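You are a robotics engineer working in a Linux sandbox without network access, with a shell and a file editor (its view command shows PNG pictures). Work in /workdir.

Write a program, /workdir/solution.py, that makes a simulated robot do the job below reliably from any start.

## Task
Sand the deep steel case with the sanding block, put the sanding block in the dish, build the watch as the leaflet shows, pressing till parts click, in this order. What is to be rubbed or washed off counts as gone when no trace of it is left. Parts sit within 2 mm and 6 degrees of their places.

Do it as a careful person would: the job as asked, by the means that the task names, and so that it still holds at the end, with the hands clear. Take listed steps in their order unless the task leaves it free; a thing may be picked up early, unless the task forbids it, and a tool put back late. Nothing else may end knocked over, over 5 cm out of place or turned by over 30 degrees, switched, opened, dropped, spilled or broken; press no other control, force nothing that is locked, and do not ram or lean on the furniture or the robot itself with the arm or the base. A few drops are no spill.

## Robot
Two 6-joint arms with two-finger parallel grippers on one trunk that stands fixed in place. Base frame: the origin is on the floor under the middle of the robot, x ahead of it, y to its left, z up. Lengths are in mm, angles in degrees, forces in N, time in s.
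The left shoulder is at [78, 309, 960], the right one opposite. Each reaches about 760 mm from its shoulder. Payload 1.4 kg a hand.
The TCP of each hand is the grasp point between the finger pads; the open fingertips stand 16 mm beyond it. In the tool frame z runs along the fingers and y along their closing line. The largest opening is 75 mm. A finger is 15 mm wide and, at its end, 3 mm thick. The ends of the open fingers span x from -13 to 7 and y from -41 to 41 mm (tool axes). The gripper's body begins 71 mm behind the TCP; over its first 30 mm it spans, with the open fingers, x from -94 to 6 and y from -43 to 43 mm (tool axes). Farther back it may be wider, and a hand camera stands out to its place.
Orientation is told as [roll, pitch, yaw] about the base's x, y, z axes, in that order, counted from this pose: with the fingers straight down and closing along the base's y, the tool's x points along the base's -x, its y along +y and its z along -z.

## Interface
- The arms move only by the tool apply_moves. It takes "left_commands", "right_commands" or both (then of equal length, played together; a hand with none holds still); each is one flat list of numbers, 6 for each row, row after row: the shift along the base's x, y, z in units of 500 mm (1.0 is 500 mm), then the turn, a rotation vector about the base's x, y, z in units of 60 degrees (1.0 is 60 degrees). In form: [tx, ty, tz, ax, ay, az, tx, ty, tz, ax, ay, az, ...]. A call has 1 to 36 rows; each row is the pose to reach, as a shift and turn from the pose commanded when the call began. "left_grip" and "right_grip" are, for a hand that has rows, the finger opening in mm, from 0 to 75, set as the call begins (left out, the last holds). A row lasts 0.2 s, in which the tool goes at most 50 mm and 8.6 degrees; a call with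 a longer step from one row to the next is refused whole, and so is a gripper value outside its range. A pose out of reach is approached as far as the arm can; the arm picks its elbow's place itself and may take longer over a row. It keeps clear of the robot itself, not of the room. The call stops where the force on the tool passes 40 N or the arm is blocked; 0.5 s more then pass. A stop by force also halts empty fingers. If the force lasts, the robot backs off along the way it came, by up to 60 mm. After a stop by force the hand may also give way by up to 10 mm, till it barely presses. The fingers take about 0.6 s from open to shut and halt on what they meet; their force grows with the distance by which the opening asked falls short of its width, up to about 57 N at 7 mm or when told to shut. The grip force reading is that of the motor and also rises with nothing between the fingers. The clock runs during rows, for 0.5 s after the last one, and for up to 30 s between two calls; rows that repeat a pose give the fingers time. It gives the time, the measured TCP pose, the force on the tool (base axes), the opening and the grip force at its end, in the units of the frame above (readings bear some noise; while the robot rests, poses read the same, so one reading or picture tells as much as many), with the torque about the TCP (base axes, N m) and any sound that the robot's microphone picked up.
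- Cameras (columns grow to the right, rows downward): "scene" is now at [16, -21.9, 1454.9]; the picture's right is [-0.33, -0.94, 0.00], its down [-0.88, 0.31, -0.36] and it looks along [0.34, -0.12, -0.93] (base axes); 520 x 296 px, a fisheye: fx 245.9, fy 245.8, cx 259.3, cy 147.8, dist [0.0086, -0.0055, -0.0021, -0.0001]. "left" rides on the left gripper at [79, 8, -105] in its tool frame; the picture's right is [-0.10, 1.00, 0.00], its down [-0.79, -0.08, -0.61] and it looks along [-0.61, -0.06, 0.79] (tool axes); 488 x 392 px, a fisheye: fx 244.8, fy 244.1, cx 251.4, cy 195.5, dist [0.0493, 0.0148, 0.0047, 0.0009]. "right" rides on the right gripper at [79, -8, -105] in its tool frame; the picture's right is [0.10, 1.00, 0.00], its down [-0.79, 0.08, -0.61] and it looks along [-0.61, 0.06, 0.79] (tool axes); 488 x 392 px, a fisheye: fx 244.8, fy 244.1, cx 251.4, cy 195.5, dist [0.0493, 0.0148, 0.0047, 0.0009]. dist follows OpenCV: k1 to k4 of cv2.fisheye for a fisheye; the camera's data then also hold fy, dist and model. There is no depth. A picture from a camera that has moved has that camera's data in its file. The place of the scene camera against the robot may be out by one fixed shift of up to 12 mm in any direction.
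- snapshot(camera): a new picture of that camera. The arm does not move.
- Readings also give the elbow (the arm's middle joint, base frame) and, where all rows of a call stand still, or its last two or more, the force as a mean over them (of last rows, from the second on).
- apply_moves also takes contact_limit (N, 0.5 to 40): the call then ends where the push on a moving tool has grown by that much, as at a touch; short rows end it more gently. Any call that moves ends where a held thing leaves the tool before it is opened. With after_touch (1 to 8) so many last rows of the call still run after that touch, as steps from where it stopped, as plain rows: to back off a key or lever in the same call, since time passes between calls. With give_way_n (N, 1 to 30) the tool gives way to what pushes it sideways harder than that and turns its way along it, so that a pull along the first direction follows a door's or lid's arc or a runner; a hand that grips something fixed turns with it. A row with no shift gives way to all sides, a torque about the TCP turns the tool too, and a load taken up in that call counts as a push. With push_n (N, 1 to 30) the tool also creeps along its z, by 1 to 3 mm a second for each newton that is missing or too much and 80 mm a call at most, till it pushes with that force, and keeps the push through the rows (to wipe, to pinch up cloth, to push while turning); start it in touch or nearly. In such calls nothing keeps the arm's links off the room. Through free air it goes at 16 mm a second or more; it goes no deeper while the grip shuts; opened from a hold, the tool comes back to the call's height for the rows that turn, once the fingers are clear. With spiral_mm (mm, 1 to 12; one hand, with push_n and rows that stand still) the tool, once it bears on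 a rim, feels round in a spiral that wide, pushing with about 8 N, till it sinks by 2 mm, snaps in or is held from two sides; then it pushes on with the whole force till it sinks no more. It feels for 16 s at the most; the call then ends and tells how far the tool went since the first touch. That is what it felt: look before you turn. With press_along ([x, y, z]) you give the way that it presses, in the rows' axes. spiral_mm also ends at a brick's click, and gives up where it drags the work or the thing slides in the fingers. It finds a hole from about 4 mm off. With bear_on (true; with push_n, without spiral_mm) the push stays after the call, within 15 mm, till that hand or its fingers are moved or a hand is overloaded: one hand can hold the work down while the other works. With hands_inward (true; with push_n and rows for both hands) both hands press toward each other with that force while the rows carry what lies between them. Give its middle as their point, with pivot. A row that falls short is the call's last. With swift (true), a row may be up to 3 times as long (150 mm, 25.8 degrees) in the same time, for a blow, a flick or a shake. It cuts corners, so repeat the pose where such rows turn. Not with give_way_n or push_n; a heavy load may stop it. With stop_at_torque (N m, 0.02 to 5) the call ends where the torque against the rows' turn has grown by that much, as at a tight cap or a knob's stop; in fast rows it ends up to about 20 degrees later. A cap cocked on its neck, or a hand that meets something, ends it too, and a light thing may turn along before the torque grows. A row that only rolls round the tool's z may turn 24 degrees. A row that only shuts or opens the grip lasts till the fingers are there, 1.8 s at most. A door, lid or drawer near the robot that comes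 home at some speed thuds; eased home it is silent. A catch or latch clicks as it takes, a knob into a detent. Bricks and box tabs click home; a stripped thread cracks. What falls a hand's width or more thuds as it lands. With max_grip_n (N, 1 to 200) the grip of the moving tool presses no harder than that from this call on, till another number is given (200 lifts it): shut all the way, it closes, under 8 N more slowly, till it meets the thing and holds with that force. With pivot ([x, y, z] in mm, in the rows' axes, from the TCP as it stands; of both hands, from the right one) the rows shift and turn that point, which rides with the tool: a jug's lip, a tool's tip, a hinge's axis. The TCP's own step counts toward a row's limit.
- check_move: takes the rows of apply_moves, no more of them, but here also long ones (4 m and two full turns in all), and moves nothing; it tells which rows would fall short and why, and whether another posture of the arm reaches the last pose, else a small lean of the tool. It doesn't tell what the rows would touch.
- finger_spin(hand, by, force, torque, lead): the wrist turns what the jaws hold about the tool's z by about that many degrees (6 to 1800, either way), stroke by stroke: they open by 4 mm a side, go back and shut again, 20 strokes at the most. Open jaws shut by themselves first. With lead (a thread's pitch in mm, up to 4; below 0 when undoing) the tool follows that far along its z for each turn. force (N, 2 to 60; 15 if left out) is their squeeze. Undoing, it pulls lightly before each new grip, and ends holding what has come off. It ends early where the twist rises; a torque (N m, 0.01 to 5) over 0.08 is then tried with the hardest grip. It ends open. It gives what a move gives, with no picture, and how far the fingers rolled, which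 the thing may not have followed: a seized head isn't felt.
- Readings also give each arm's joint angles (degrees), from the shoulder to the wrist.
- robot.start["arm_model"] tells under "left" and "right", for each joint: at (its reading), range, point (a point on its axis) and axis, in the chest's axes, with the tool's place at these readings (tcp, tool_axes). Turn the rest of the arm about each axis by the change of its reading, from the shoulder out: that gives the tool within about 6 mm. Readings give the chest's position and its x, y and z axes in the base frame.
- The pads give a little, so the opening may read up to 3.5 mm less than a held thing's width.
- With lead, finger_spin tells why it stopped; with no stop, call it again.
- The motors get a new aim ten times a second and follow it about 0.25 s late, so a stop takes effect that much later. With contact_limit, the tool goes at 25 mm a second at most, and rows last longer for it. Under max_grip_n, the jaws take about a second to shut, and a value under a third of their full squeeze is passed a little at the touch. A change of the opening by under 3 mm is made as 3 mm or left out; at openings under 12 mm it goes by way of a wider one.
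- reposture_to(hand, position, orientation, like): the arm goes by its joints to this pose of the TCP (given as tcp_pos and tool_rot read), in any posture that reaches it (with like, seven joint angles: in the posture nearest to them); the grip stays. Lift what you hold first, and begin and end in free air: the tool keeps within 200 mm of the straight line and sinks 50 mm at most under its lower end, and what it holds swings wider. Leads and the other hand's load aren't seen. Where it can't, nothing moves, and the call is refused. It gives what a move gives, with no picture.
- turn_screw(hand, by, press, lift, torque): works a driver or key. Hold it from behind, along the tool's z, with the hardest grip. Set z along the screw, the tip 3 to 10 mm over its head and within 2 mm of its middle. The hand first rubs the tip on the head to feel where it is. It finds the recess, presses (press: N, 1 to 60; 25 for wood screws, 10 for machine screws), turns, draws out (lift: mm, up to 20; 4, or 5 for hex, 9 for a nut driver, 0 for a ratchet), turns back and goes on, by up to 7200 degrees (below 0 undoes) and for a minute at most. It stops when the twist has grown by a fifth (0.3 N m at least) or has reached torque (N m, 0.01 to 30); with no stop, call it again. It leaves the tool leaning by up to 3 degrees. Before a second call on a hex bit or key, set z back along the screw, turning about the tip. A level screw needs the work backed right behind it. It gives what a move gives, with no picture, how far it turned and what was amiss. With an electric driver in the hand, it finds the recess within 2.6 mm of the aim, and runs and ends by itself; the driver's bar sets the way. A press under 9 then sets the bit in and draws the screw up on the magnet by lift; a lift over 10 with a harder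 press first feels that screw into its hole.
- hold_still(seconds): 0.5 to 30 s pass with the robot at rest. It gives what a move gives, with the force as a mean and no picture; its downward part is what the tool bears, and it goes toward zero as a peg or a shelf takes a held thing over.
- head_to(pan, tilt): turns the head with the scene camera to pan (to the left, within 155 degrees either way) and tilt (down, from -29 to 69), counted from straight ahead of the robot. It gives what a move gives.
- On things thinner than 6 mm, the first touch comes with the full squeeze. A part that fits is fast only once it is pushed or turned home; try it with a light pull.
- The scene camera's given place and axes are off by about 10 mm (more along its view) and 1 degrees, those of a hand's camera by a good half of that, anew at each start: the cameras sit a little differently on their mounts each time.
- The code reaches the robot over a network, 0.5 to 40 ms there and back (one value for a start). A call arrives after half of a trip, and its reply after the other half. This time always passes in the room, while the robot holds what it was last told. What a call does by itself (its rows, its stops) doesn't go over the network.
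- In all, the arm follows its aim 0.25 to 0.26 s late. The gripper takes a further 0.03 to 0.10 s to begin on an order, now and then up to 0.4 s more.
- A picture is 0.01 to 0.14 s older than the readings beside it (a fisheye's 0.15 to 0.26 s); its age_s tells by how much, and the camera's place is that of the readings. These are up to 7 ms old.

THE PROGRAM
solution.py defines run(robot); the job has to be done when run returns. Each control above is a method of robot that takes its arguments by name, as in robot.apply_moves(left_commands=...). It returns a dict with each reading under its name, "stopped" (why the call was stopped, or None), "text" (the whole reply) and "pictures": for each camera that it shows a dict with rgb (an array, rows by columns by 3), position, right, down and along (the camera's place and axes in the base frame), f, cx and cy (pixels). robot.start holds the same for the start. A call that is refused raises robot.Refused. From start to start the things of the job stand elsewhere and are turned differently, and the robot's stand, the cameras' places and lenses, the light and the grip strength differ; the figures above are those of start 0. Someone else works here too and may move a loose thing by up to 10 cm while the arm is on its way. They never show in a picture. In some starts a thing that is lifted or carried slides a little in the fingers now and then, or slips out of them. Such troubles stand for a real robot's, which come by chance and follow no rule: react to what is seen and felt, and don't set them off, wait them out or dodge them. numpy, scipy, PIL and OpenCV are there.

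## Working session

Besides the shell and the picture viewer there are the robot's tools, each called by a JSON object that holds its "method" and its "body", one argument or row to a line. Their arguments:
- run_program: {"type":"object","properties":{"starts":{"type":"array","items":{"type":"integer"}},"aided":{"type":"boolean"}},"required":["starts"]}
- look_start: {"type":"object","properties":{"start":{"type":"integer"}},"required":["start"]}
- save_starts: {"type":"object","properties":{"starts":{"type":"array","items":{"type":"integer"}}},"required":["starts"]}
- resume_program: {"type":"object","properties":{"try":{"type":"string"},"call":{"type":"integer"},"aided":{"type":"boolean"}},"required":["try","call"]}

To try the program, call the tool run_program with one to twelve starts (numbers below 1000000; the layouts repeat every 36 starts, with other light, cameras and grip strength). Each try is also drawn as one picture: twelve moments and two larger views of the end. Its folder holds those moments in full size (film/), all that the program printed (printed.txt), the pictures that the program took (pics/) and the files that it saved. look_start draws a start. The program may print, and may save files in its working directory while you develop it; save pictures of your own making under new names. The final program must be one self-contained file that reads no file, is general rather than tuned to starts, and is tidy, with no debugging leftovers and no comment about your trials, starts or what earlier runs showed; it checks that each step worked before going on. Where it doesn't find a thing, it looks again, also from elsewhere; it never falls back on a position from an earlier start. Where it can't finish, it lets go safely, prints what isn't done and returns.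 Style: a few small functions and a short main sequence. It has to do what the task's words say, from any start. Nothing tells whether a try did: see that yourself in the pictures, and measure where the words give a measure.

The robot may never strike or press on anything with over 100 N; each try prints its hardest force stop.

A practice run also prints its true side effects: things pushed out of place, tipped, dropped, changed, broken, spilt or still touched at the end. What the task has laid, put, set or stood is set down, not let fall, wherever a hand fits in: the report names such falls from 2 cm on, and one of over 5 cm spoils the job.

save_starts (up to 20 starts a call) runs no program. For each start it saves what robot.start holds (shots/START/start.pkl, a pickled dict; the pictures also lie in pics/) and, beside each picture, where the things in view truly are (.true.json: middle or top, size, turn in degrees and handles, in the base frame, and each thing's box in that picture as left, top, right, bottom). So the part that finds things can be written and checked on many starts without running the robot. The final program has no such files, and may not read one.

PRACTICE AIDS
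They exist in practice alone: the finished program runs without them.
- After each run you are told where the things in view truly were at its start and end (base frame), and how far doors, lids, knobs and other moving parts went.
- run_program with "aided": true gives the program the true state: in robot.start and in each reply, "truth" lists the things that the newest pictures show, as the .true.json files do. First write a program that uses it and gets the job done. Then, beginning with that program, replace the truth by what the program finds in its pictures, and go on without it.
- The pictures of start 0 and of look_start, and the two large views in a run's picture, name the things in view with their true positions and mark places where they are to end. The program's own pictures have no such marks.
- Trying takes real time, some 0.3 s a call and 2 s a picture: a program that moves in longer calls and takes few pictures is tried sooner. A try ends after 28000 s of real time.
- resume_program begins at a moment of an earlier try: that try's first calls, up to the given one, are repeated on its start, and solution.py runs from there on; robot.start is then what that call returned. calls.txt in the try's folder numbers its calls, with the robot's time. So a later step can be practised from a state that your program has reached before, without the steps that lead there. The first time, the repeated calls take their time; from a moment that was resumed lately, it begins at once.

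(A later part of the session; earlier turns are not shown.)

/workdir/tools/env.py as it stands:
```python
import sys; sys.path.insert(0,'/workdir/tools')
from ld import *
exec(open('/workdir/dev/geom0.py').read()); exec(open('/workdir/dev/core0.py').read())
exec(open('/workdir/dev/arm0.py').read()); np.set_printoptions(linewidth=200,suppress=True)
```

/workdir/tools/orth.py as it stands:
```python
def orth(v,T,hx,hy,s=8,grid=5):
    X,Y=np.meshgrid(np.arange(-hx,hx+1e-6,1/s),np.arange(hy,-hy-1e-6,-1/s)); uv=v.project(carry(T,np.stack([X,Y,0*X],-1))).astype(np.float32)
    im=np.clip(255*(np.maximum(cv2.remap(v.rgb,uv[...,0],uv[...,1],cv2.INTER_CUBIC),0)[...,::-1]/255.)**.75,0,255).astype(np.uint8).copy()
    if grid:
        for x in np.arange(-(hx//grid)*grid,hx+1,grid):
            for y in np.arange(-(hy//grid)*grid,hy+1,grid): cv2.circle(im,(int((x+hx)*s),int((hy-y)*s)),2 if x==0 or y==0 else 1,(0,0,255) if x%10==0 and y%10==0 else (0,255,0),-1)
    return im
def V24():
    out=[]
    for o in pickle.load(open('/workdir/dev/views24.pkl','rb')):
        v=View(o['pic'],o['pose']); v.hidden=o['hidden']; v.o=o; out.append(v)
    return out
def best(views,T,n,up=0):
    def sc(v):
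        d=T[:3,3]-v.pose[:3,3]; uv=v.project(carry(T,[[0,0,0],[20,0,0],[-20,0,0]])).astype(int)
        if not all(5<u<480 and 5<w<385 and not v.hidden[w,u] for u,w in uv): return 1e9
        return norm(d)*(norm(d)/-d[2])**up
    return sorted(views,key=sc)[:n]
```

```bash
cd /workdir; cat src/10_geometry.py src/20_shapes.py src/25_things.py
```

```text
"""Sands the watch case, puts the sanding block in the dish and builds the watch."""
import cv2
import numpy as np
from numpy.linalg import inv, norm
from scipy.ndimage import gaussian_filter1d
from scipy.spatial.transform import Rotation

# ------------------------------------------------------------------ frames (4x4; mm and degrees)

UP = np.array([0.0, 0.0, 1.0])
FINGERS_DOWN = np.diag([-1.0, 1.0, -1.0])
TABLE = 740.0  # the level that each arm's readings are tied to when it looks at the holder


class Trouble(Exception):
    """A step did not work."""


def frame(rot=np.eye(3), pos=(0, 0, 0)):
    pose = np.eye(4)
    pose[:3, :3], pose[:3, 3] = rot, pos
    return pose


def turn(vector):
    return Rotation.from_rotvec(vector, degrees=True).as_matrix()


def turn_of(pose):
    return Rotation.from_matrix(pose[..., :3, :3]).as_rotvec(degrees=True)


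def at(x=0.0, y=0.0, z=0.0, yaw=0.0):
    return frame(turn([0, 0, yaw]), (x, y, z))


def yaw_of(pose):
    """Taken from the y axis, so that a tool's yaw does not depend on its lean."""
    return np.degrees(np.arctan2(-pose[..., 0, 1], pose[..., 1, 1]))


def tilt_of(pose):
    return np.degrees(np.arccos(np.clip(pose[2, 2], -1, 1)))


def levelled(pose, z=None):
    return at(pose[0, 3], pose[1, 3], pose[2, 3] if z is None else z, yaw_of(pose))


def carry(pose, points):
    return np.asarray(points, float) @ pose[:3, :3].T + pose[:3, 3]


def wrap(angle):
    return (angle + 180) % 360 - 180


def apart(a, b):
    """Distance of two frames, seen from above."""
    return norm(a[:2, 3] - b[:2, 3])


def between(start, end, share):
    return frame(turn(share * turn_of(end @ inv(start))) @ start[:3, :3],
                 start[:3, 3] + share * (end[:3, 3] - start[:3, 3]))


def rect(x0, x1, y0, y1):
    return np.array([[x0, y0], [x1, y0], [x1, y1], [x0, y1]], float)


def rounded(half_x, half_y, radius, steps=5):
    angles = np.radians([90 * (corner + share) for corner in range(4) for share in np.linspace(0, 1, steps)])
    centres = np.repeat([[1, 1], [-1, 1], [-1, -1], [1, -1]], steps, 0) * [half_x - radius, half_y - radius]
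    return centres + radius * np.c_[np.cos(angles), np.sin(angles)]


def disc(radius, x=0.0, y=0.0, sides=48):
    angles = np.arange(sides) * 2 * np.pi / sides
    return [x, y] + radius / np.cos(np.pi / sides) * np.c_[np.cos(angles), np.sin(angles)]


# ------------------------------------------------------------------ shapes

# How the colour changes from outside an edge to inside it
YELLOW, WOOD, BLUE, WHITE = (.5, .5, -1), (.7, 0, -.7), (-.8, 0, .4), (0, .2, .6)
LIGHT, DARK, PLATE, LEATHER = (.33, .33, .33), (-.33, -.33, -.33), (0, 0, -1), (0, -.6, -.4)
STEEL, CHINA, GOLD, EITHER = (-.5, -.5, 1), (.7, .2, -.3), (.6, .4, -.2), (0, 0, 0)
VEIL = (130, 135, 130)  # not a change, but the colour that the glass draws its background to


def prism_edges(outline, foot, top, rim=None, crease=None, base=None, gap=2.5):
    """Samples of a prism's top outline, of its top edges seen from the front and of its foot.

    Each row holds a point, its tangent, two normals (the edge shows where just one of them faces
    the camera), the way out and the colour change.
    """
    rows = []
    for start, end in zip(outline, np.roll(outline, -1, 0)):
        along = np.r_[(end - start) / norm(end - start), 0]
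        out = np.cross(along, UP)
        count = max(1, round(norm(end - start) / gap))
        for share in (np.arange(count) + .5) / count:
            point = start + share * (end - start)
            kinds = ((top, UP, out, out + UP, rim), (top, UP, -out, out, crease), (foot, out, -UP, out - UP, base))
            rows += [[*point, z, *along, *one, *other, *way, *colour]
                     for z, one, other, way, colour in kinds if colour]
    return np.reshape(rows, (-1, 18))


def flat_edges(outline, z, colour, gap=2.5):
    """Samples of an outline that is drawn on a level face."""
    return prism_edges(outline, z, z, colour, colour, gap=gap)


class Prism:
    """A convex solid, given by its outline (counterclockwise) and heights, and the edges it shows."""

    def __init__(self, outline, foot, top, *colours, **options):
        self.edges = prism_edges(outline, foot, top, *colours, **options)
        self.corners = np.array([[*point, z] for point in outline for z in (foot, top)])
        out = (np.roll(outline, -1, 0) - outline) @ [[0, -1], [1, 0]]
        out /= norm(out, axis=1)[:, None]
        self.normals = np.vstack([UP, -UP, np.c_[out, np.zeros(len(out))]])
        self.offsets = np.r_[top, -foot, (out * outline).sum(1)]

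    def hides(self, points, eye, grow):
        """Which points have this solid between them and the eye."""
        height = points @ self.normals.T - self.offsets - grow
        rate = (eye - points) @ self.normals.T
        cross = -height / np.where(abs(rate) < 1e-9, 1e-9, rate)
        enter = np.where(rate < 0, cross, 0).max(1, initial=0)
        return enter < np.where(rate >= 0, cross, 1).min(1, initial=1)

    def clearance(self, points):
        """How far points lie outside; resting on the top counts as clear."""
        height = points @ self.normals.T - self.offsets
        height[..., 0] += 4
        return height.max(-1)


class Thing:
    """A rigid thing. Its frame lies in its foot; pose is None until it is found."""

    def __init__(self, name, solids, marks=(), looks=(), level=0.0, width=0.0, grips=()):
        self.name, self.solids = name, solids
        self.edges = np.vstack([solid.edges for solid in solids] + list(marks))
        self.corners = np.reshape([corner for solid in solids for corner in solid.corners], (-1, 3))
        self.looks, self.level = looks, level  # colour patches that it is searched by, and their height
        self.width, self.grips = width, grips  # where the fingertips may hold it
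        self.pose = None


RIM = 11.5  # the case's height
PEDESTAL = 17.0
PLACES = {"movement ring": (-35, 28, 16), "dial": (35, 28, 9), "glass": (-35, -28, 11), "bezel": (35, -28, 21)}


def round_grips(height):
    return [at(z=height, yaw=yaw) for yaw in range(0, 360, 15)]


def side_grips(height, places):
    return [at(x, 0, height, yaw) for x in places for yaw in (0, 180)]


def mirrored(half):
    return np.array([(x, -y) for x, y in half] + [(x, y) for x, y in half[::-1] if y], float)


def make_fixtures():
    """The holder has the case's middle as its origin; x points to the crown and y to twelve o'clock."""
    holder = Thing("holder", [
        Prism(rect(-32.2, 30.4, -144.1, 104.5), 0, 6.8, PLATE, LIGHT, gap=4),
        Prism(rect(-24.8, 24.8, -22.7, 22.7), 6.8, 21.4, YELLOW, LIGHT, YELLOW),
        Prism(rect(-5.4, 5.4, -138.1, 98.2), 6.8, 21.6, YELLOW, LIGHT),
        *(Prism(disc(2.6, x, y, 8), 21.4, 28.5) for x in (-17.5, 17.5) for y in (-16.5, 16.5))])
    lugs = [Prism(rect(*sorted((11.1 * x, 13.6 * x)), *sorted((15 * y, 29.4 * y))), .7, 5.6, EITHER, None, EITHER,
                  gap=1.3) for x in (1, -1) for y in (1, -1)]
    case = Thing("case", [Prism(disc(21.55), 2.5, 9.5, STEEL, None, STEEL), Prism(disc(20.9), 9.5, 10.8, EITHER),
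                          Prism(rect(21, 27, -2.5, 2.5), 2, 7), *lugs])
    board = Thing("parts board", [Prism(rect(-67.6, 67.6, -60, 60), 0, 7.6, WOOD, LIGHT, gap=3),
                                  *(Prism(disc(r, x, y, 16), 7.6, PEDESTAL) for x, y, r in PLACES.values())])
    rest = Thing("strap rest", [Prism(rect(-59.7, 59.7, -44.7, 44.7), 0, 8.5, WOOD, LIGHT, gap=3),
                                Prism(rect(-38, 38, -38, 38), 8.5, 17)])
    walls = [rect(-45, 45, y, y + 4) for y in (-40, 36)] + [rect(x, x + 4, -40, 40) for x in (-45, 41)]
    dish = Thing("dish", [Prism(rounded(44, 39, 17), 0, 4), *(Prism(wall, 4, 14) for wall in walls)],
                 [prism_edges(rounded(44.8, 39.4, 17), 0, 15.4, CHINA)])
    leaflet = Thing("leaflet", [Prism(rect(z / 2.3, 200, -225, 225), z, z + 20) for z in range(0, 270, 20)])
    return holder, case, board, rest, dish, leaflet


def make_parts():
    """A strap has the end that goes between the lugs as its origin, and x along it."""
    block = Thing("sanding block", [Prism(rect(-21.3, 21.3, -12.3, 12.3), 0, 22, PLATE)],
                  [flat_edges(rect(-17.3, 17.3, -6.8, 6.8), 22, YELLOW, 1.5)], width=25, grips=side_grips(6, [0]))
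    ring = Thing("movement ring", [Prism(disc(18.7), 0, 4.1, WHITE, WHITE)],
                 [flat_edges(disc(14.35)[::-1], 4.1, WHITE)], width=37, grips=round_grips(.8))
    dial = Thing("dial", [Prism(disc(18.05), 5.2, 6.35, BLUE, BLUE), Prism(disc(13, sides=16), 0, 5.2)],
                 width=36.5, grips=round_grips(2.8))
    glass = Thing("glass", [Prism(disc(20.35), 1.4, 3.7, VEIL, None, VEIL)], width=39.5, grips=round_grips(.3))
    bezel = Thing("bezel", [Prism(disc(22.7), 0, 6.3, EITHER)], [flat_edges(disc(18.75)[::-1], 6.8, GOLD)],
                  width=46, grips=round_grips(2.2))
    buckle = Thing("buckle strap", [Prism(mirrored([(0, 10), (70, 9)]), 0, 3.6, LEATHER, None, LEATHER, gap=2),
                                    Prism(rect(70, 85, -12, 12), 1, 3)],
                   width=20, grips=side_grips(-.5, [27, 37, 46]))
    tail = Thing("tail strap", [Prism(mirrored([(0, 10), (100.5, 9.3), (106.5, 7.7), (111.5, 4.5), (113.5, 0)]),
                                      0, 3.6, LEATHER, None, LEATHER, gap=2)],
                 width=20, grips=side_grips(-.5, [27, 40, 55]))
    return block, ring, dial, glass, bezel, buckle, tail
```

```bash
cd /workdir; cat src/30_view.py src/40_arm.py
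```

```text
# ------------------------------------------------------------------ pictures

TABLE_COLOUR = np.array([130.0, 152.0, 182.0])  # pictures are balanced so that the table looks like this


def camera_pose(picture):
    left, _, right = np.linalg.svd(np.array([picture["right"], picture["down"], picture["along"]]).T)
    return frame(left @ right, picture["position"])


class View:
    """A fisheye picture with the camera's pose in the room."""

    def __init__(self, picture, pose, balance=1.0):
        self.picture, self.pose = picture, pose
        self.rgb = (picture["rgb"] * balance).astype(np.float32)
        self.hidden = (cv2.blur(picture["rgb"].max(2), (5, 5)) < 4).astype(np.uint8)
        self.hidden = cv2.dilate(self.hidden, np.ones((9, 9)))

    def project(self, points):
        lens, local = self.picture, carry(inv(self.pose), points)
        radius = np.hypot(local[..., 0], local[..., 1]) + 1e-12
        angle = np.arctan2(radius, local[..., 2])
        scale = angle * np.polyval([*lens["dist"][::-1], 1], angle ** 2) / radius
        return local[..., :2] * scale[..., None] * [lens["f"], lens["fy"]] + [lens["cx"], lens["cy"]]

    def hide(self, corners):
        hull = cv2.convexHull(np.round(self.project(corners)).astype(np.int32))
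        cv2.fillConvexPoly(self.hidden, hull, 1)
        cv2.polylines(self.hidden, [hull], True, 1, 4)

    def shows(self, pixels):
        column, row = np.moveaxis(np.round(pixels).astype(int), -1, 0)
        rows, columns = self.hidden.shape
        inside = (column > 3) & (column < columns - 4) & (row > 3) & (row < rows - 4)
        return inside & (self.hidden[row * inside, column * inside] == 0)

    def sample(self, pixels):
        grid = pixels.reshape(len(pixels), -1, 2).astype(np.float32)
        colours = cv2.remap(self.rgb, grid, None, cv2.INTER_CUBIC, borderMode=cv2.BORDER_REPLICATE)
        return colours.reshape(*pixels.shape[:-1], 3)

    def visible_edges(self, thing, pose, others):
        """The thing's edge samples that the camera can see, and how many it could see at best."""
        eye = carry(inv(pose), self.pose[:3, 3])
        sight = thing.edges[:, :3] - eye
        edges = thing.edges[(thing.edges[:, 6:9] * sight).sum(1) * (thing.edges[:, 9:12] * sight).sum(1) < 0]
        for solid in thing.solids:
            edges = edges[~solid.hides(edges[:, :3], eye, -.4)]
        possible = len(edges)
        edges = edges[self.shows(self.project(carry(pose, edges[:, :3])))]
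        for other in others:
            back = inv(other.pose)
            for solid in other.solids:
                edges = edges[~solid.hides(carry(back @ pose, edges[:, :3]), carry(back, self.pose[:3, 3]), -.3)]
        return edges, possible

    def trace(self, edges, pose, reach):
        """Looks for each edge sample within so many pixels: gives its place, normal and strength."""
        points = carry(pose, edges[:, :3])
        pixels = self.project(points)
        along, out = (self.project(points + .1 * edges[:, k:k + 3] @ pose[:3, :3].T) - pixels for k in (3, 12))
        along /= norm(along, axis=1)[:, None] + 1e-12
        normal = along[:, ::-1] * [1, -1]
        normal *= np.sign((out * normal).sum(1))[:, None]
        steps = np.arange(-reach - 1.5, reach + 1.6, .5)
        line = pixels[:, None] + steps[:, None] * normal[:, None]
        profile = np.mean([self.sample(line + side * along[:, None]) for side in (-1.3, 0, 1.3)], 0)
        change = -2 * gaussian_filter1d(profile, 1.0, axis=1, order=1, mode="nearest")
        colour = edges[:, None, 15:]
        veiled = (colour - profile) / (norm(colour - profile, axis=2, keepdims=True) + 10)
        expected = np.where(colour.max(2, keepdims=True) > 2, veiled, colour)
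        score = np.where(colour.any(2), (change * expected).sum(2), norm(change, axis=2) / 1.7)
        peaks = np.maximum(score, 0) * (score >= np.roll(score, 1, 1)) * (score > np.roll(score, -1, 1))
        best = 2 + np.argmax((np.sqrt(peaks) * np.exp(-.5 * (steps / reach) ** 2))[:, 2:-2], 1)
        rows = np.arange(len(best))
        before, peak, after = (score[rows, best + k] for k in (-1, 0, 1))
        fine = np.clip(.5 * (before - after) / np.minimum(before - 2 * peak + after, -1e-6), -1, 1)
        return pixels + (steps[best] + .5 * fine)[:, None] * normal, normal, peaks[rows, best]

    def fit(self, thing, guess, spread, reaches=(5, 3, 2, 2), others=()):
        """Fits the thing's edges; spread is the doubt of the guess (shifts, then turns, in its axes).

        Gives the pose and the share of the edges that were found there.
        """
        state, doubt = np.zeros(6), np.array(spread, float) ** -2

        def pose(values):
            return guess @ frame(turn(values[3:]), values[:3])

        def misses(values):
            return ((self.project(carry(pose(values), edges[:, :3])) - pixels) * normal).sum(1)

        for reach in reaches:
            edges, possible = self.visible_edges(thing, pose(state), others)
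            if len(edges) < 6:
                return guess, 0.0
            pixels, normal, strength = self.trace(edges, pose(state), reach)
            for _ in range(4):
                miss = misses(state)
                slope = np.array([misses(state + 1e-3 * unit) - miss for unit in np.eye(6)]) * 1e3
                weight = np.clip(strength / 8, 0, 1) ** 2 / (1 + (4 * miss / reach) ** 2) ** 2 * 4 / reach ** 2
                state -= np.linalg.solve(slope * weight @ slope.T + np.diag(doubt),
                                         slope @ (weight * miss) + doubt * state)
        found = (abs(misses(state)) < .8) & (strength > 3)
        return pose(state), found.sum() / max(len(found), .35 * possible)


# ------------------------------------------------------------------ the arms

JOINTS = [0, 1, 3, 4, 5, 6]  # the third reading is no joint on these arms
STIFFNESS = np.array([80, 80, 80, 10, 10, 10.0])  # N m a radian
RUN_UP = np.array([.9, 1.6, .9, -2.5, .9, .9])  # every joint comes to an exact pose this way, so its lag repeats


def fingertips(yaw, lean):
    """The tool's pose with its fingertips' lowest corner at the origin; lean points them away from the camera."""
    corner, inset = np.interp(lean, [-8, 8], [-5.5, 6.5]), np.interp(lean, [-25, -8, 8, 30], [-1, -3, 3, 1.5])
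    tool = frame(turn([0, -lean, 0]) @ FINGERS_DOWN) @ at(-corner, 0, -16)
    return at(yaw=yaw) @ at(-inset) @ tool


def finger_outline(width):
    """The fingers' outline as the hand camera sees it, in the tool's frame."""
    rows, sight = [], np.array([-.5, 0, .86])
    lines = (((6.5, 2.62, 16), (6.5, 7.39, -10.86), (0, 1, 0), 12), ((6.5, .3, 16), (6.5, 2.3, 16), (0, 0, 1), 4),
             ((6.5, 7.39, -10.86), (6.65, 15.12, -30), (0, 1, 0), 20), ((6.5, 0, 16), (-5.57, 0, 16), (0, -1, 0), 5),
             ((-5.57, 0, 16), (-30, .68, -12), (0, -1, 0), 20))
    for side in ([1, 1, 1], [1, -1, 1]):
        for start, end, out, count in lines:
            start, end = (np.add(point, [0, width / 2, 0]) * side for point in (start, end))
            rows += [[*(start + share * (end - start)), *(end - start) / norm(end - start), *sight, *-sight,
                      *np.multiply(out, side), *DARK] for share in (np.arange(count) + .5) / count]
    return Thing("fingers", [], [np.array(rows)])


def hand_hulls(width):
    """Corners of the convex pieces of the hand: two for each finger, the body and the camera."""
    tip = [(x, y, 16) for x in (6.5, -5.6) for y in (0, 2.6)]
    middle = [(x, y, -11) for x in (6.5, -30) for y in (0, 7.4)]
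    root = [(7, 0, -56), (7, 27, -56), (-60, 0, -40), (-60, 20, -50)]
    fingers = [np.add(piece, [0, width / 2, 0]) * [1, side, 1]
               for side in (1, -1) for piece in (tip + middle, middle + root)]
    body = [(x, y, z) for x in (-94, -45, 8) for y in (-66, 0, 66) for z in (-60, -100)]
    camera = [(x, y, z) for x in (65, 101) for y in (-28, 28) for z in (-92, -125)]
    return [*fingers, np.array(body, float), np.array(camera, float)]


class Chain:
    """An arm's kinematics; each method takes any number of poses at once."""

    def __init__(self, model, chest):
        self.home, self.limits = np.array(model["at"])[JOINTS], np.array(model["range"])[JOINTS]
        self.axes = np.array(model["axis"])[JOINTS]
        self.axes /= norm(self.axes, axis=1)[:, None]
        self.points = np.array(model["point"])[JOINTS] + chest
        left, _, right = np.linalg.svd(np.array(model["tool_axes"]).T)
        self.tool = frame(left @ right, np.add(model["tcp"], chest))

    def forward(self, angles):
        """The tool's pose and how it changes with each joint (mm and degrees a degree)."""
        pose = np.broadcast_to(np.eye(4), (*angles.shape[:-1], 4, 4))
        axes, points = [], []
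        for k, (axis, point) in enumerate(zip(self.axes, self.points)):
            axes.append(pose[..., :3, :3] @ axis)
            points.append(pose[..., :3, :3] @ point + pose[..., :3, 3])
            cross = np.zeros((4, 4))
            cross[:3, :3], cross[:3, 3] = np.cross(np.eye(3), axis), np.cross(point, axis)
            angle = np.radians(angles[..., k] - self.home[k])[..., None, None]
            pose = pose @ (np.eye(4) + np.sin(angle) * cross + (1 - np.cos(angle)) * cross @ cross)
        pose = pose @ self.tool
        rates = [np.concatenate([np.radians(np.cross(axis, pose[..., :3, 3] - point)), axis], -1)
                 for axis, point in zip(axes, points)]
        return pose, np.stack(rates, -1)

    def bearing(self, pose):
        return np.degrees(np.arctan2(pose[..., 1, 3] - self.points[0, 1], pose[..., 0, 3] - self.points[0, 0]))

    def solve(self, pose):
        """Joint angles for a pose, and the degrees to the nearest limit (below 0 when out of reach)."""
        swing = self.bearing(pose) - self.bearing(self.tool)
        angles = np.broadcast_to([0, 50, 60, 60, 90, 0.0], (*pose.shape[:-2], 6)).copy()
        angles[..., 0] = wrap(self.home[0] + swing * self.axes[0, 2])
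        angles[..., 5] = wrap(self.home[5] + (yaw_of(pose) - yaw_of(self.tool) - swing) * self.axes[5, 2])
        for _ in range(14):
            now, rates = self.forward(angles)
            miss = np.concatenate([pose[..., :3, 3] - now[..., :3, 3], turn_of(pose @ inv(now))], -1)
            step = np.linalg.solve(rates + 1e-9 * np.eye(6), miss[..., None])[..., 0]
            angles += step * 20 / np.maximum(abs(step).max(-1, keepdims=True), 20)
        room = np.minimum(angles - self.limits[:, 0] - [0, 0, 10, 0, 0, 0], self.limits[:, 1] - angles).min(-1)
        return angles, np.where(abs(miss).max(-1) < .05, room, -90)


class Arm:
    """One arm. Its readings are off by `error`, which each look at a known thing corrects."""

    def __init__(self, robot, side):
        self.robot, self.side = robot, side
        self.chain = Chain(robot.start["arm_model"][side], np.array(robot.start["chest position"]))
        self.error, self.balance, self.heard = np.eye(4), 1.0, ""
        self.load = self.held = None  # the thing in the fingers, and its pose in the tool's frame
        self.note(robot.start)
        self.aim = self.read
        self.mount = self.find_mount(robot.start["pictures"][side])

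    def find_mount(self, picture):
        """Where the camera truly sits on the hand, from the outline of the fingers."""
        given = inv(self.read) @ camera_pose(picture)
        view, fingers = View(picture, given), finger_outline(self.width)
        fits = [view.fit(fingers, at(*shift), (4, 4, 4, .5, .5, .5), (16, 12, 8, 5, 3, 2))
                for shift in (np.zeros(3), *6 * np.eye(3), *-6 * np.eye(3))]
        return inv(max(fits, key=lambda fit: fit[1])[0]) @ given

    def note(self, reply):
        rot = Rotation.from_euler("xyz", reply[self.side + "_tool_rot"], degrees=True).as_matrix()
        self.read = frame(rot @ FINGERS_DOWN, reply[self.side + "_tcp_pos"])
        self.width = reply[self.side + "_grip_width"]
        self.heard += "".join(line for line in reply["text"].splitlines() if line.startswith("heard"))
        if self.load:
            self.load.pose = self.pose @ self.held

    @property
    def pose(self):
        return self.error @ self.read

    def play(self, aims, opening=None, **options):
        """Commands these poses (in the motors' own frame) one a row; tells whether all were run."""
        if opening is not None:
            options[self.side + "_grip"] = float(np.clip(opening, 0, 75))
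        for first in range(0, len(aims), 36):
            rows = aims[first:first + 36]
            options[self.side + "_commands"] = [
                float(number) for aim in rows
                for number in (*(aim[:3, 3] - self.aim[:3, 3]) / 500, *turn_of(aim @ inv(self.aim)) / 60)]
            reply = self.robot.apply_moves(**options)
            self.note(reply)
            if reply["stopped"] or "out of reach" in reply["text"]:
                self.aim = self.read
                return False
            self.aim = rows[-1]
        return True

    def glide(self, aim, step=15, rests=1, **options):
        """Goes straight to an aim, at about so many mm a row."""
        rows = int(max(norm(aim[:3, 3] - self.aim[:3, 3]) / step, norm(turn_of(aim @ inv(self.aim))) / 6)) + 1
        return self.play([between(self.aim, aim, (k + 1) / rows) for k in range(rows)] + [aim] * rests, **options)

    def shift(self, by, step=15, **options):
        return self.glide(at(*self.error[:3, :3].T @ by) @ self.aim, step, **options)

    def grip(self, opening, rows=4, **options):
        return self.play([self.aim] * rows, opening, **options)

    def joints(self, pose):
        return self.chain.solve(inv(self.error) @ pose)

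    def run_up(self, pose, share=1.0):
        """Goes to where the run-up to a pose begins, or to that share of it."""
        return self.glide(self.chain.forward(self.joints(pose)[0] - share * RUN_UP)[0], 8)

    def arrive(self, pose):
        """Ends a run-up on the pose, making up for the lag that the joints show."""
        angles, rates = self.joints(pose)[0], self.chain.forward(self.chain.solve(self.read)[0])[1]
        angles += np.linalg.pinv(rates[:3]) @ (self.aim[:3, 3] - self.read[:3, 3])
        return self.glide(self.chain.forward(angles)[0], 3)

    def straining(self, pose, force, point):
        """The aim at which the soft joints, held at pose, put just this force on a point."""
        angles = self.joints(pose)[0]
        rates = self.chain.forward(angles)[1]
        torques = np.degrees(force @ rates[..., :3, :]) + np.cross(point - pose[:3, 3], force) @ rates[..., 3:, :]
        return self.chain.forward(angles + np.degrees(torques / 1000 / STIFFNESS))[0]

    def look(self):
        picture = self.robot.snapshot(camera=self.side)["pictures"][self.side]
        view = View(picture, self.pose @ self.mount, self.balance)
        for hull in hand_hulls(self.width)[:-1]:
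            view.hide(carry(self.pose, hull))
        return view

    def anchor(self, view, seen, known):
        """Corrects the arm's readings by a thing that is known to be elsewhere than it was seen."""
        change = known @ inv(seen)
        self.error, view.pose = change @ self.error, change @ view.pose
        if self.load:
            self.load.pose = self.pose @ self.held
```

```bash
cd /workdir; cat tools/new.py tools/show.py tools/ld.py; cat dev/core2.py dev/e11.py
```

```text
import sys,glob; sys.path.insert(0,'/workdir/tools')
from ld import *
for _f in sorted(glob.glob('/workdir/src/*.py')): exec(compile(open(_f).read(),_f,'exec'))
np.set_printoptions(linewidth=200,suppress=True)
def r1(x): return np.round(x,1)
def r2(x): return np.round(x,2)
exec(open('/workdir/tools/orth.py').read())
def table_gain(rgb):
    c=rgb[:200].reshape(-1,3).astype(float); c=c[c.sum(1)>150]; b=(c[:,2]-c[:,0])/c.sum(1); return TABLE_COLOUR/np.median(c[b>np.percentile(b,75)],0)
def V24():
    out=[]; G={}
    O=pickle.load(open('/workdir/dev/views24.pkl','rb'))
    for o in O: G.setdefault((o['start'],o['side']),[]).append(table_gain(o['pic']['rgb']))
    for o in O:
        v=View(o['pic'],o['pose'],np.median(G[o['start'],o['side']],0)); v.hidden|=o['hidden']; v.o=o; out.append(v)
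    return out
def mark(v,thing,pose,others=(),reach=2):
    e,_=v.visible_edges(thing,pose,others)
    if len(e)==0: return
    p,n,s=v.trace(e,pose,reach); q=v.project(carry(pose,e[:,:3])); v.marks=getattr(v,'marks',[])+[(q,(abs(((q-p)*n).sum(1))<.8)&(s>3))]
def draw(v,scale=3,crop=None,at=None,size=60):
    im=cv2.resize(np.clip(255*(v.rgb[...,::-1]/255.)**.75,0,255).astype(np.uint8),None,fx=scale,fy=scale,interpolation=cv2.INTER_CUBIC)
    for q,good in getattr(v,'marks',[]):
        for a,g in zip(q,good): cv2.circle(im,tuple(np.round((a+.5)*scale-.5).astype(int)),1 if scale>2.4 else 0,(0,255,0) if g else (0,0,255),-1)
    if at is not None:
        c=v.project(at[:3,3]); im=cv2.getRectSubPix(im,(int(2*size*scale),int(1.6*size*scale)),tuple(float(a) for a in np.round((c+.5)*scale-.5)))
    im=im[::-1,::-1]
    if crop: im=im[int(crop[1]*scale):int(crop[3]*scale),int(crop[0]*scale):int(crop[2]*scale)]
    return im.copy()
def tune(views,build,p0,sig={},free=None,rounds=(3,2,2),dflt=1.5):
    """fit shape parameters; each view has .T (thing pose), optional .others; free = per-view spread of the pose"""
    keys=list(p0); x0=np.array([p0[k] for k in keys],float); x=x0.copy(); S=np.array([sig.get(k,dflt) for k in keys]); D=lambda x:dict(zip(keys,x))
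    for v in views: v.d=np.zeros(6)
    P=lambda v,d:v.T@frame(turn(d[3:]),d[:3]); F=np.array(free if free else [1e-3]*6,float)**-2
    for reach in rounds:
        t=build(D(x)); ts=[build(D(x+1e-4*e)) for e in np.eye(len(x))]; dP=np.array([(u.edges[:,:3]-t.edges[:,:3])/1e-4 for u in ts])
        t.edges=np.c_[t.edges]; index={tuple(r):i for i,r in enumerate(t.edges)}; xb=x.copy(); obs=[]
        for v in views:
            e,_=v.visible_edges(t,P(v,v.d),getattr(v,'others',()))
            obs.append((np.array([index[tuple(r)] for r in e]),*v.trace(e,P(v,v.d),reach)) if len(e)>5 else None)
        for it in range(4):
            H=np.diag(S**-2.); g=(x-x0)/S**2; back=[]; R=[]; W=[]
            for v,o in zip(views,obs):
                if o is None: back.append(None); continue
                idx,uv,n,st=o; X=t.edges[idx,:3]+np.tensordot(x-xb,dP[:,idx],1); res=lambda X,d:((v.project(carry(P(v,d),X))-uv)*n).sum(1); r=res(X,v.d)
                Jp=np.array([(res(X+.01*d[idx],v.d)-r)/.01 for d in dP]).T; Jc=np.array([(res(X,v.d+1e-3*e)-r)/1e-3 for e in np.eye(6)]).T
                w=np.clip(st/8,0,1)**2/(1+(4*r/reach)**2)**2*4/reach**2
                A=Jc.T@(w[:,None]*Jc)+np.diag(F); B=Jc.T@(w[:,None]*Jp); a=Jc.T@(w*r)+F*v.d; Ai=inv(A)
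                H+=Jp.T@(w[:,None]*Jp)-B.T@Ai@B; g+=Jp.T@(w*r)-B.T@Ai@a; back.append((Ai,B,a)); R+=list(abs(r)); W+=list((abs(r)<.8)&(st>3))
            dx=-np.linalg.solve(H,g); x+=dx
            for v,b in zip(views,back):
                if b: v.d=v.d-b[0]@(b[2]+b[1]@dx)
    print(t.name,len(views),'med',r2(np.median(R)),'q',r2(np.mean(W)),' '.join(f'{k}={a:.2f}({b:.2f})' for k,a,b in zip(keys,x,np.sqrt(np.diag(inv(H))))))
    t=build(D(x))
    for v in views: v.marks=[]; v.fitted=P(v,v.d); mark(v,t,v.fitted,getattr(v,'others',()))
    return D(x)
import sys; sys.path.insert(0,'/workdir/tools')
from ld import *
def drawn(e,scale=3,crop=None,marks=True):
    im=cv2.resize(np.clip(255*(e['pic']['rgb'][...,::-1]/255.)**.75,0,255).astype(np.uint8),None,fx=scale,fy=scale,interpolation=cv2.INTER_CUBIC)
    for q,good in e.get('marks',[]) if marks else []:
        for a,g in zip(q,good): cv2.circle(im,tuple(np.round((a+.5)*scale-.5).astype(int)),1 if scale>2.5 else 0,(0,255,0) if g else (0,0,255),-1)
    if e.get('side')!='scene': im=im[::-1,::-1]
    if crop: im=im[int(crop[1]*scale):int(crop[3]*scale),int(crop[0]*scale):int(crop[2]*scale)]
    return im.copy()
if __name__=='__main__':
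    # run cols scale crop|- indices...
    L=load(int(sys.argv[1])); cols=int(sys.argv[2]); scale=float(sys.argv[3]); c=sys.argv[4]
    marks=not c.startswith('n'); c=c.lstrip('n')
    crop={'-':None,'c':[145,145,345,305],'w':[60,120,430,392]}.get(c,0)
    if crop==0: crop=[int(x) for x in c.split(',')]
    idx=[]
    for a in sys.argv[5:]:
        if a.lstrip('-').isdigit(): idx.append(int(a)%len(L))
        elif ':' in a: x,y=a.split(':'); idx+=list(range(len(L)))[int(x) if x else None:int(y) if y else None]
        else: idx+=[i for i,e in enumerate(L) if e['tag']==a]
    sheet([drawn(L[i],scale,crop,marks) for i in idx],'/workdir/v/a.png',cols,1,labels=[f"{i} {L[i]['tag']}" for i in idx])
import pickle,cv2,numpy as np,sys
sys.path.insert(0,'/workdir/tools'); sys.path.insert(0,'/workdir/dev')
from sheet import sheet
def load(run,start=None): 
    import glob
    return pickle.load(open(sorted(glob.glob(f"/workdir/runs/{run:03d}_start{start if start is not None else chr(42)}/log.pkl"))[0],'rb'))
def up(e): return np.ascontiguousarray(e['pic']['rgb'][::-1,::-1,::-1])
import builtins
_out=open('log.txt','w')
def say(*a): builtins.print(*a,file=_out,flush=True)
print=say
STIFF=np.array([80,80,80,10,10,10.])
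def between(a,b,step,turn_step=7):
    d,w=b[:3,3]-a[:3,3],turn_of(b@inv(a)); n=int(max(1,np.ceil(norm(d)/step),np.ceil(norm(w)/turn_step)))
    return [frame(turn(w*k/n)@a[:3,:3],a[:3,3]+d*k/n) for k in range(1,n+1)]
class Arm:
    def __init__(s,robot,side):
        s.robot=robot; s.side=side; s.error=np.eye(4); s.chain=Chain(robot.start,side); s.note(robot.start); s.aim=s.read
        pic=robot.start['pictures'][side]
        A=np.array([pic['right'],pic['down'],pic['along']]).T; U,_,V=np.linalg.svd(A)
        m=inv(s.read)@frame(U@V,pic['position']); v=View(pic,m)
        T,q=max((v.fit(finger_edges(s.width),at(*o),(4,4,4,.5,.5,.5),(16,12,8,5,3,2)) for o in [(0,0,0),*(6*np.eye(3)),*(-6*np.eye(3))]),key=lambda r:r[1])
        s.mount=inv(T)@m; say(side,'mount',r2(T[:3,3]),r2(turn_of(T)),r2(q))
    def note(s,d):
        s.reply=d; s.read=pose_of(d,s.side); s.width=d[s.side+'_grip_width']; s.force=np.array(d[s.side+'_wrist_force'])
        s.q=s.chain.ik(s.read,np.array(d[s.side+'_joint angles'])[[0,1,3,4,5,6]])
    @property
    def pose(s): return s.error@s.read
    def play(s,aims,grip=None,tell='',**kw):
        for i in range(0,len(aims),36):
            part=aims[i:i+36]
            if grip is not None: kw[s.side+'_grip']=grip
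            d=s.robot.apply_moves(**{s.side+'_commands':[float(x) for a in part for x in row(s.aim,a)]},**kw); s.note(d)
            extra=[l for l in d['text'].split('\n') if not l.startswith(('left_','right_','chest','head','clock','left joints','right joints','stops so far')) and 'joints allow' not in l]
            if extra or tell: say('  ',tell,d['clock'],'F',s.force,'w',s.width,d[s.side+'_grasp_force'],extra)
            if d['stopped'] or 'out of reach' in d['text']: s.aim=s.read; return False
            s.aim=part[-1]
        return True
    def joints(s,T): return s.chain.ik(inv(s.error)@T,s.q)
    def loaded(s,T,F=(0,0,0),point=(0,0,16)):
        q=s.joints(T); P,J=s.chain.fk(q); F=np.array(F,float)
        return s.chain.fk(q+np.degrees((np.degrees(J[:3].T@F)+J[3:].T@np.cross(P[:3,:3]@point,F))/1000/STIFF))[0]
    def move(s,T,grip=None,step=35,hold=1,**kw):
        G=inv(s.error)@T; return s.play(between(s.aim,G,step)+[G]*hold,grip,**kw)
    def push(s,T,F,point=(0,0,16),step=6,hold=2,**kw):
        G=s.loaded(T,F,point); return s.play(between(s.aim,G,step,step/3)+[G]*hold,**kw)
    def fine(s,T,tol=.5,tries=3,amp=1.,verbose=True):
        sc=np.array([.4,.4,.4,-.8,.8,1])*amp
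        for i in range(tries):
            q=s.joints(T)
            s.play(between(s.aim,inv(s.error)@T,15)+[s.chain.fk(q+sc*(1-k/15)*(1,1,-1,-1)[k%4])[0] for k in range(16)])
            e=s.pose[:3,3]-T[:3,3]
            if verbose: say('   fine',r2(e),r2(turn_of(s.pose@inv(T))))
            s.aim=frame(turn(.7*turn_of(s.read@inv(s.aim)))@s.aim[:3,:3],.3*s.aim[:3,3]+.7*s.read[:3,3])
            if norm(e)<tol: break
    def grip(s,w,rows=4,**kw): return s.play([s.aim]*rows,w,**kw)
    look=Hand.look; anchor=Hand.anchor
def tr(h,*names):
    for n in names:
        t=h.truth.get(n); say('    truth',n,t and (t['centre'],t['yaw'],t['tilt'],t['foot_top_z']))
def variant(robot): return {7.2:0,26.5:1,24.6:2,12.6:3}[robot.start['head pan, tilt'][0]]
def run(robot):
    try: go(robot)
    finally: save()
CASEM=prism(circle(22),24,30,(-.4,-.4,1),None,(-.4,-.4,1))
PARTS=[('movement ring',RING,(-35,28),37,4.5,2.2,27),('dial movement',DIAL,(35,28),37,6,1.8,20),('domed watch glass',GLASS,(-35,-28),40,3,2.2,10),('fluted bezel',BEZEL,(35,-28),46,7,4,39)]
def go(robot):
    var=variant(robot); L=Arm(robot,'left'); T={t['name']:t for t in robot.start['truth'] if 'centre' in t}
    R=Arm(robot,'right'); R.move(at(300,-350,960)@tip(0,0))
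    holder=at(*T['deep steel case']['centre'][:2],TABLE); board=tpose(T['watch parts board']); P=8
    for k,(name,model,xy,dia,h,depth,press) in enumerate(PARTS):
        say('=====',name)
        az0=-60 if k==1 else -20; az1=az0+(100 if k==1 else 0)
        part=at(*carry(board,[*xy,17]),0)
        L.move(at(0,0,max(0,TABLE+80-L.pose[2,3]))@L.pose); L.move(part@at(0,0,50)@tip(az0,P),grip=dia+10)
        if k: L.error=e_board
        v=L.look('b0'); B,q=v.fit(BOARD,board,reaches=(24,16,10,6,3,2,2)); L.anchor(v,B,board); say('board',r2(B[:3,3]-board[:3,3]),r2(q))
        L.move(part@at(0,0,h+10)@tip(az0,P))
        v=L.look('b1'); B,q=v.fit(BOARD,board,reaches=(5,3,2,2)); L.anchor(v,B,board); say('board',r2(B[:3,3]-board[:3,3]),r2(q)); e_board=L.error
        Q,q=v.fit(model,part,sig=(2,2,.1,.1,.1,.1),reaches=(3,2,2)); say('part',r2(Q[:3,3]-part[:3,3]),r2(q))
        G=part@at(0,0,h-depth)@tool(az0,P)@at(-1.5,0,-16)
        L.fine(G,tol=.6)
        L.look('open'); L.grip(0,8,max_grip_n=15,tell='grip'); held=inv(L.pose)@part; L.look('shut'); tr(L,name)
        L.move(at(0,0,12)@L.pose,step=4); L.move(at(0,0,40)@L.pose); L.look('lift'); tr(L,name)
        A=holder@at(0,0,33.5,az1-az0); 
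        if k: L.error=e_case
        L.move(at(0,0,25)@A@inv(held))
        sol=lambda:[carry(L.pose@held,drum(dia/2+1,0,h+1))]
        v=see_holder(L,holder,'h0',solids=sol(),reaches=(24,16,10,6,3,2,2))
        L.move(at(0,0,8)@A@inv(held))
        v=see_holder(L,holder,'h1',solids=sol()); e_case=L.error
        C,q=v.fit(CASEM,holder,sig=(1.5,1.5,.1,.1,.1,.1),reaches=(3,2,2)); say('case',r2(C[:3,3]-holder[:3,3]),r2(q))
        v.hidden=v.mask([carry(L.pose,S) for S in finger_solids(L.width)])
        Q,q=v.fit(model,L.pose@held,sig=(1.5,1.5,.7,3,3,.1),reaches=(3,2,2)); say('in hand',r2(Q[:3,3]-(L.pose@held)[:3,3]),r2(turn_of(Q@inv(L.pose@held))),r2(q)); tr(L,name,'deep steel case')
        off=np.array([(0,0),(-1.2,0),(0,1.2),(1.8,-1.8)][var]); A=at(*off)@A
        L.fine(at(0,0,3.5)@A@inv(held),tol=.6,amp=.8)
        rel=lambda:r2((L.pose@held)[:3,3]-holder[:3,3])
        L.move(at(0,0,-6)@A@inv(held),step=1.5,hold=2,tell='lower'); say('at',rel()); L.look('low'); tr(L,name,'deep steel case')
        L.grip(dia+8,5,tell='open'); L.look('free'); tr(L,name,'deep steel case')
        L.move(at(0,0,25)@L.pose,step=8); L.grip(press); L.look('above'); tr(L,name,'deep steel case')
        if k==1: az1=-20
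        S=holder@at(0,0,40)@tool(az1,P)@at(-4,0,-16)
        L.move(at(0,0,10)@S); see_holder(L,holder,'h2'); L.fine(at(0,0,3)@S,tries=1)
        L.move(at(0,0,-15)@S,step=2,hold=2,tell='touch'); z=lambda:r2(carry(L.pose,[4,0,16])-holder[:3,3]); say('tip',z()); L.look('touch'); tr(L,name,'deep steel case')
        S=L.pose
        for F in (5,10,16,23,30,36):
            ok=L.push(S,(0,0,-F),(4,0,16),tell=f'push {F}'); say('tip',z())
            if not ok or 'click' in L.reply['text']: break
        L.look('pressed'); tr(L,name,'deep steel case')
        L.push(S,(0,0,0),step=12); L.move(at(0,0,30)@L.pose,step=10); L.look('after'); tr(L,name,'deep steel case')
```

```bash
cd /workdir; cat dev/e10.py; cat dev/rust.py; cat dev/core1.py
```

```text
BLOCK=prism(box(-22,22,-12.5,12.5),0,22,(0,0,-1),None,(0,0,-1))
def run(robot):
    try: go(robot)
    finally: save()
def go(robot):
    L=Hand(robot,'left'); T={t['name']:t for t in robot.start['truth'] if 'centre' in t}
    R=Hand(robot,'right'); R.move(at(300,-350,960)@tip(0,0))
    holder=at(*T['deep steel case']['centre'][:2],TABLE)
    L.move(holder@at(0,0,150)@tip(-20,10))
    L.move(holder@at(10,0,75)@tip(-20,10))
    see_holder(L,holder,'h0',reaches=(24,16,10,6,3,2,2))
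    blk=tpose(T['sanding block']); az=wrap(2*(yaw_of(blk)+20))/2-20
    L.move(at(0,0,30)@L.pose)
    L.settle(at(*blk[:2,3],TABLE+45)@tip(az,10),grip=50,tries=2)
    v=L.look('blk'); B,q=v.fit(BLOCK,blk,sig=(6,6,3,.5,.5,3)); print(r2(B[:3,3]-blk[:3,3]),q); L.anchor(v,B,blk)
    L.settle(at(*blk[:2,3],TABLE+5)@tip(az,10),tol=.6,tries=3)
    L.move(L.pose,grip=0,hold=5,say='grip')
    held=inv(L.pose)@blk
    L.move(at(0,0,60)@L.pose)
    var={7.2:0,26.5:1,24.6:2,12.6:3}[robot.start['head pan, tilt'][0]]; A=holder@at(0,0,33.5,yaw_of(blk)-az-20+(80 if var==3 else 0))
    L.settle(at(0,0,12)@A@inv(held),tol=1,tries=2)
    sol=lambda:[carry(L.pose@held,[[x,y,z] for x in (-23,23) for y in (-13,13) for z in (0,22)])]
    see_holder(L,holder,'hb',solids=sol(),reaches=(8,5,3,2,2)); print(L.truth['sanding block'],r1((L.pose@held@at(0,0,11))[:3,3]))
    def rust():
        L.move(at(0,0,15)@A@inv(held)); L.move(A@at(-40,0,35)@inv(held)); L.look('rust'); print(L.truth['sanding block']['tilt'],L.truth['deep steel case'])
    def off(): return (inv(A)@L.pose@held)[:3,3]
    def series(N,amp,c,tilt=0,calls=2):
        d=np.eye(3)[1]; o=np.array([c,0,0]); Rt=frame(turn([0,tilt,0])); z=abs(np.radians(tilt))*18
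        L.move(A@at(*o[:2],12)@inv(held)); L.fine(A@at(*o[:2],3+z)@Rt@inv(held),tol=1,tries=1)
        cmd=L.q.copy(); lead=.33*N
        def q_at(x,f):
            q=L.joints(A@at(*(o+x*d+z*UP))@Rt@inv(held)); return q+L.bend(q,A[:3,:3]@(f*d-N*UP),held[:3,3])
        q0=q_at(0,0); L.through(cmd,[cmd+(q0-cmd)*k/3 for k in (1,2,3)]); cmd=q0
        a,b=q_at(amp,lead),q_at(-amp,-lead); ends=[]
        for i in range(calls):
            qs=[]
            for j in range(7):
                qs+=[cmd+(a-cmd)*f if not qs else qs[-1]*0+p+(a-p)*f for p in [qs[-1] if qs else cmd] for f in (.2,.5,.8,1,1)]; a,b=b,a
            L.through(cmd,qs); cmd=qs[-1]; ends.append(r1(off()))
        L.look('rub'); t=L.truth['sanding block']
        print('series',N,amp,c,tilt,ends,L.force,t['centre'],t['tilt'])
        q=L.joints(L.pose); L.through(cmd,[cmd+(q-cmd)*k/3 for k in (1,2,3)]); L.move(at(0,0,12)@L.pose)
        rust()
    rust()
    for k in range(6):
        s=(-1)**k
        series(*((6,10,0),(10,10,5*s),(6,14,4*s,3*s),(6,10,0))[var])
exec(open('/workdir/tools/env.py').read())
CASEM=np.vstack([prism(circle(22),24,30,(-.4,-.4,1),None,(-.4,-.4,1))])
ims=[]; ref=None
for run in sys.argv[1:]:
  ref=None
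  for e in load(*map(int,run.split("."))):
    if e['tag']!='rust': continue
    v=View(e['pic'],e['error']@e['read']@e['mount']); t=e['truth']['deep steel case']
    h=at(*t['centre'][:2],740); T,q=v.fit(HOLDER,h,solids=[CASE],reaches=(12,8,5,3,2,2))
    T,q2=v.fit(CASEM,T@at(0,0,0,t['yaw']+90),sig=(2,2,.01,.01,.01,.01),reaches=(4,3,2,2))
    g=np.mgrid[32:-32:-.2,32:-32:-.2].transpose(1,2,0); P=carry(T,np.dstack([g,np.full(g.shape[:2],24.)]))
    uv=v.project(P).astype(np.float32); im=cv2.remap(v.rgb,uv[...,0],uv[...,1],cv2.INTER_CUBIC)
    b=cv2.GaussianBlur(im,(0,0),3); c=(b[...,0]-b[...,2])/(b[...,0]+b[...,2]); r=norm(g,axis=2); m=(r<17).astype(np.float32)
    hp=c-cv2.GaussianBlur(c*m,(0,0),15)/(cv2.GaussianBlur(m,(0,0),15)+1e-6)
    if ref is None: ref=hp
    a=np.degrees(np.arctan2(g[...,1],g[...,0])); out=[]
    for k in range(0,360,45):
        s=(abs(wrap(a-k))<25)&(r<16.5)&(r>6); out.append((hp[s]*ref[s]).sum()/(ref[s]**2).sum())
    print(run,r2(q),r2(q2),r2(out))
    ims.append(np.clip(im[...,::-1]*170/np.median(im[r<15]),0,255).astype(np.uint8))
sheet(ims,'v/a.png',min(len(ims),7),1)
STIFF=np.array([80,80,80,10,10,10.])
class Hand(Hand):
    def __init__(s,robot,side):
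        s.chain=Chain(robot.start,side); s.preload=np.zeros(6); super().__init__(robot,side)
    def note(s,d):
        super().note(d); s.q=s.chain.ik(s.read,np.array(d[s.side+'_joint angles'])[[0,1,3,4,5,6]])
    def bend(s,q,F,point):
        T,J=s.chain.fk(q); F=np.array(F,float)
        return np.degrees((np.radians(1)**-1*J[:3].T@F/1000+J[3:].T@np.cross(T[:3,:3]@point/1000,F))/STIFF)
    def joints(s,T): return s.chain.ik(inv(s.error)@T,s.q)
    def through(s,base,qs,**kw):
        B=s.chain.fk(base)[0]; rows=[]
        for q in qs:
            T=s.chain.fk(q)[0]; rows.append(np.r_[T[:3,3]-B[:3,3],turn_of(T@inv(B))])
        return s.play(rows,**kw)
    def fine(s,T,tol=.45,tries=4,verbose=False):
        sc=np.array([.6,.6,.6,1.5,1.5,2]); g=1
        for i in range(tries):
            d=(s.joints(T)-s.q)*g
            s.through(s.q,[s.q+d+sc*(1-k/15)*(1,1,-1,-1)[k%4] for k in range(16)]); g=.7
            e=s.pose[:3,3]-T[:3,3]
            if verbose: print('   fine',r2(e))
            if norm(e)<tol: break
```

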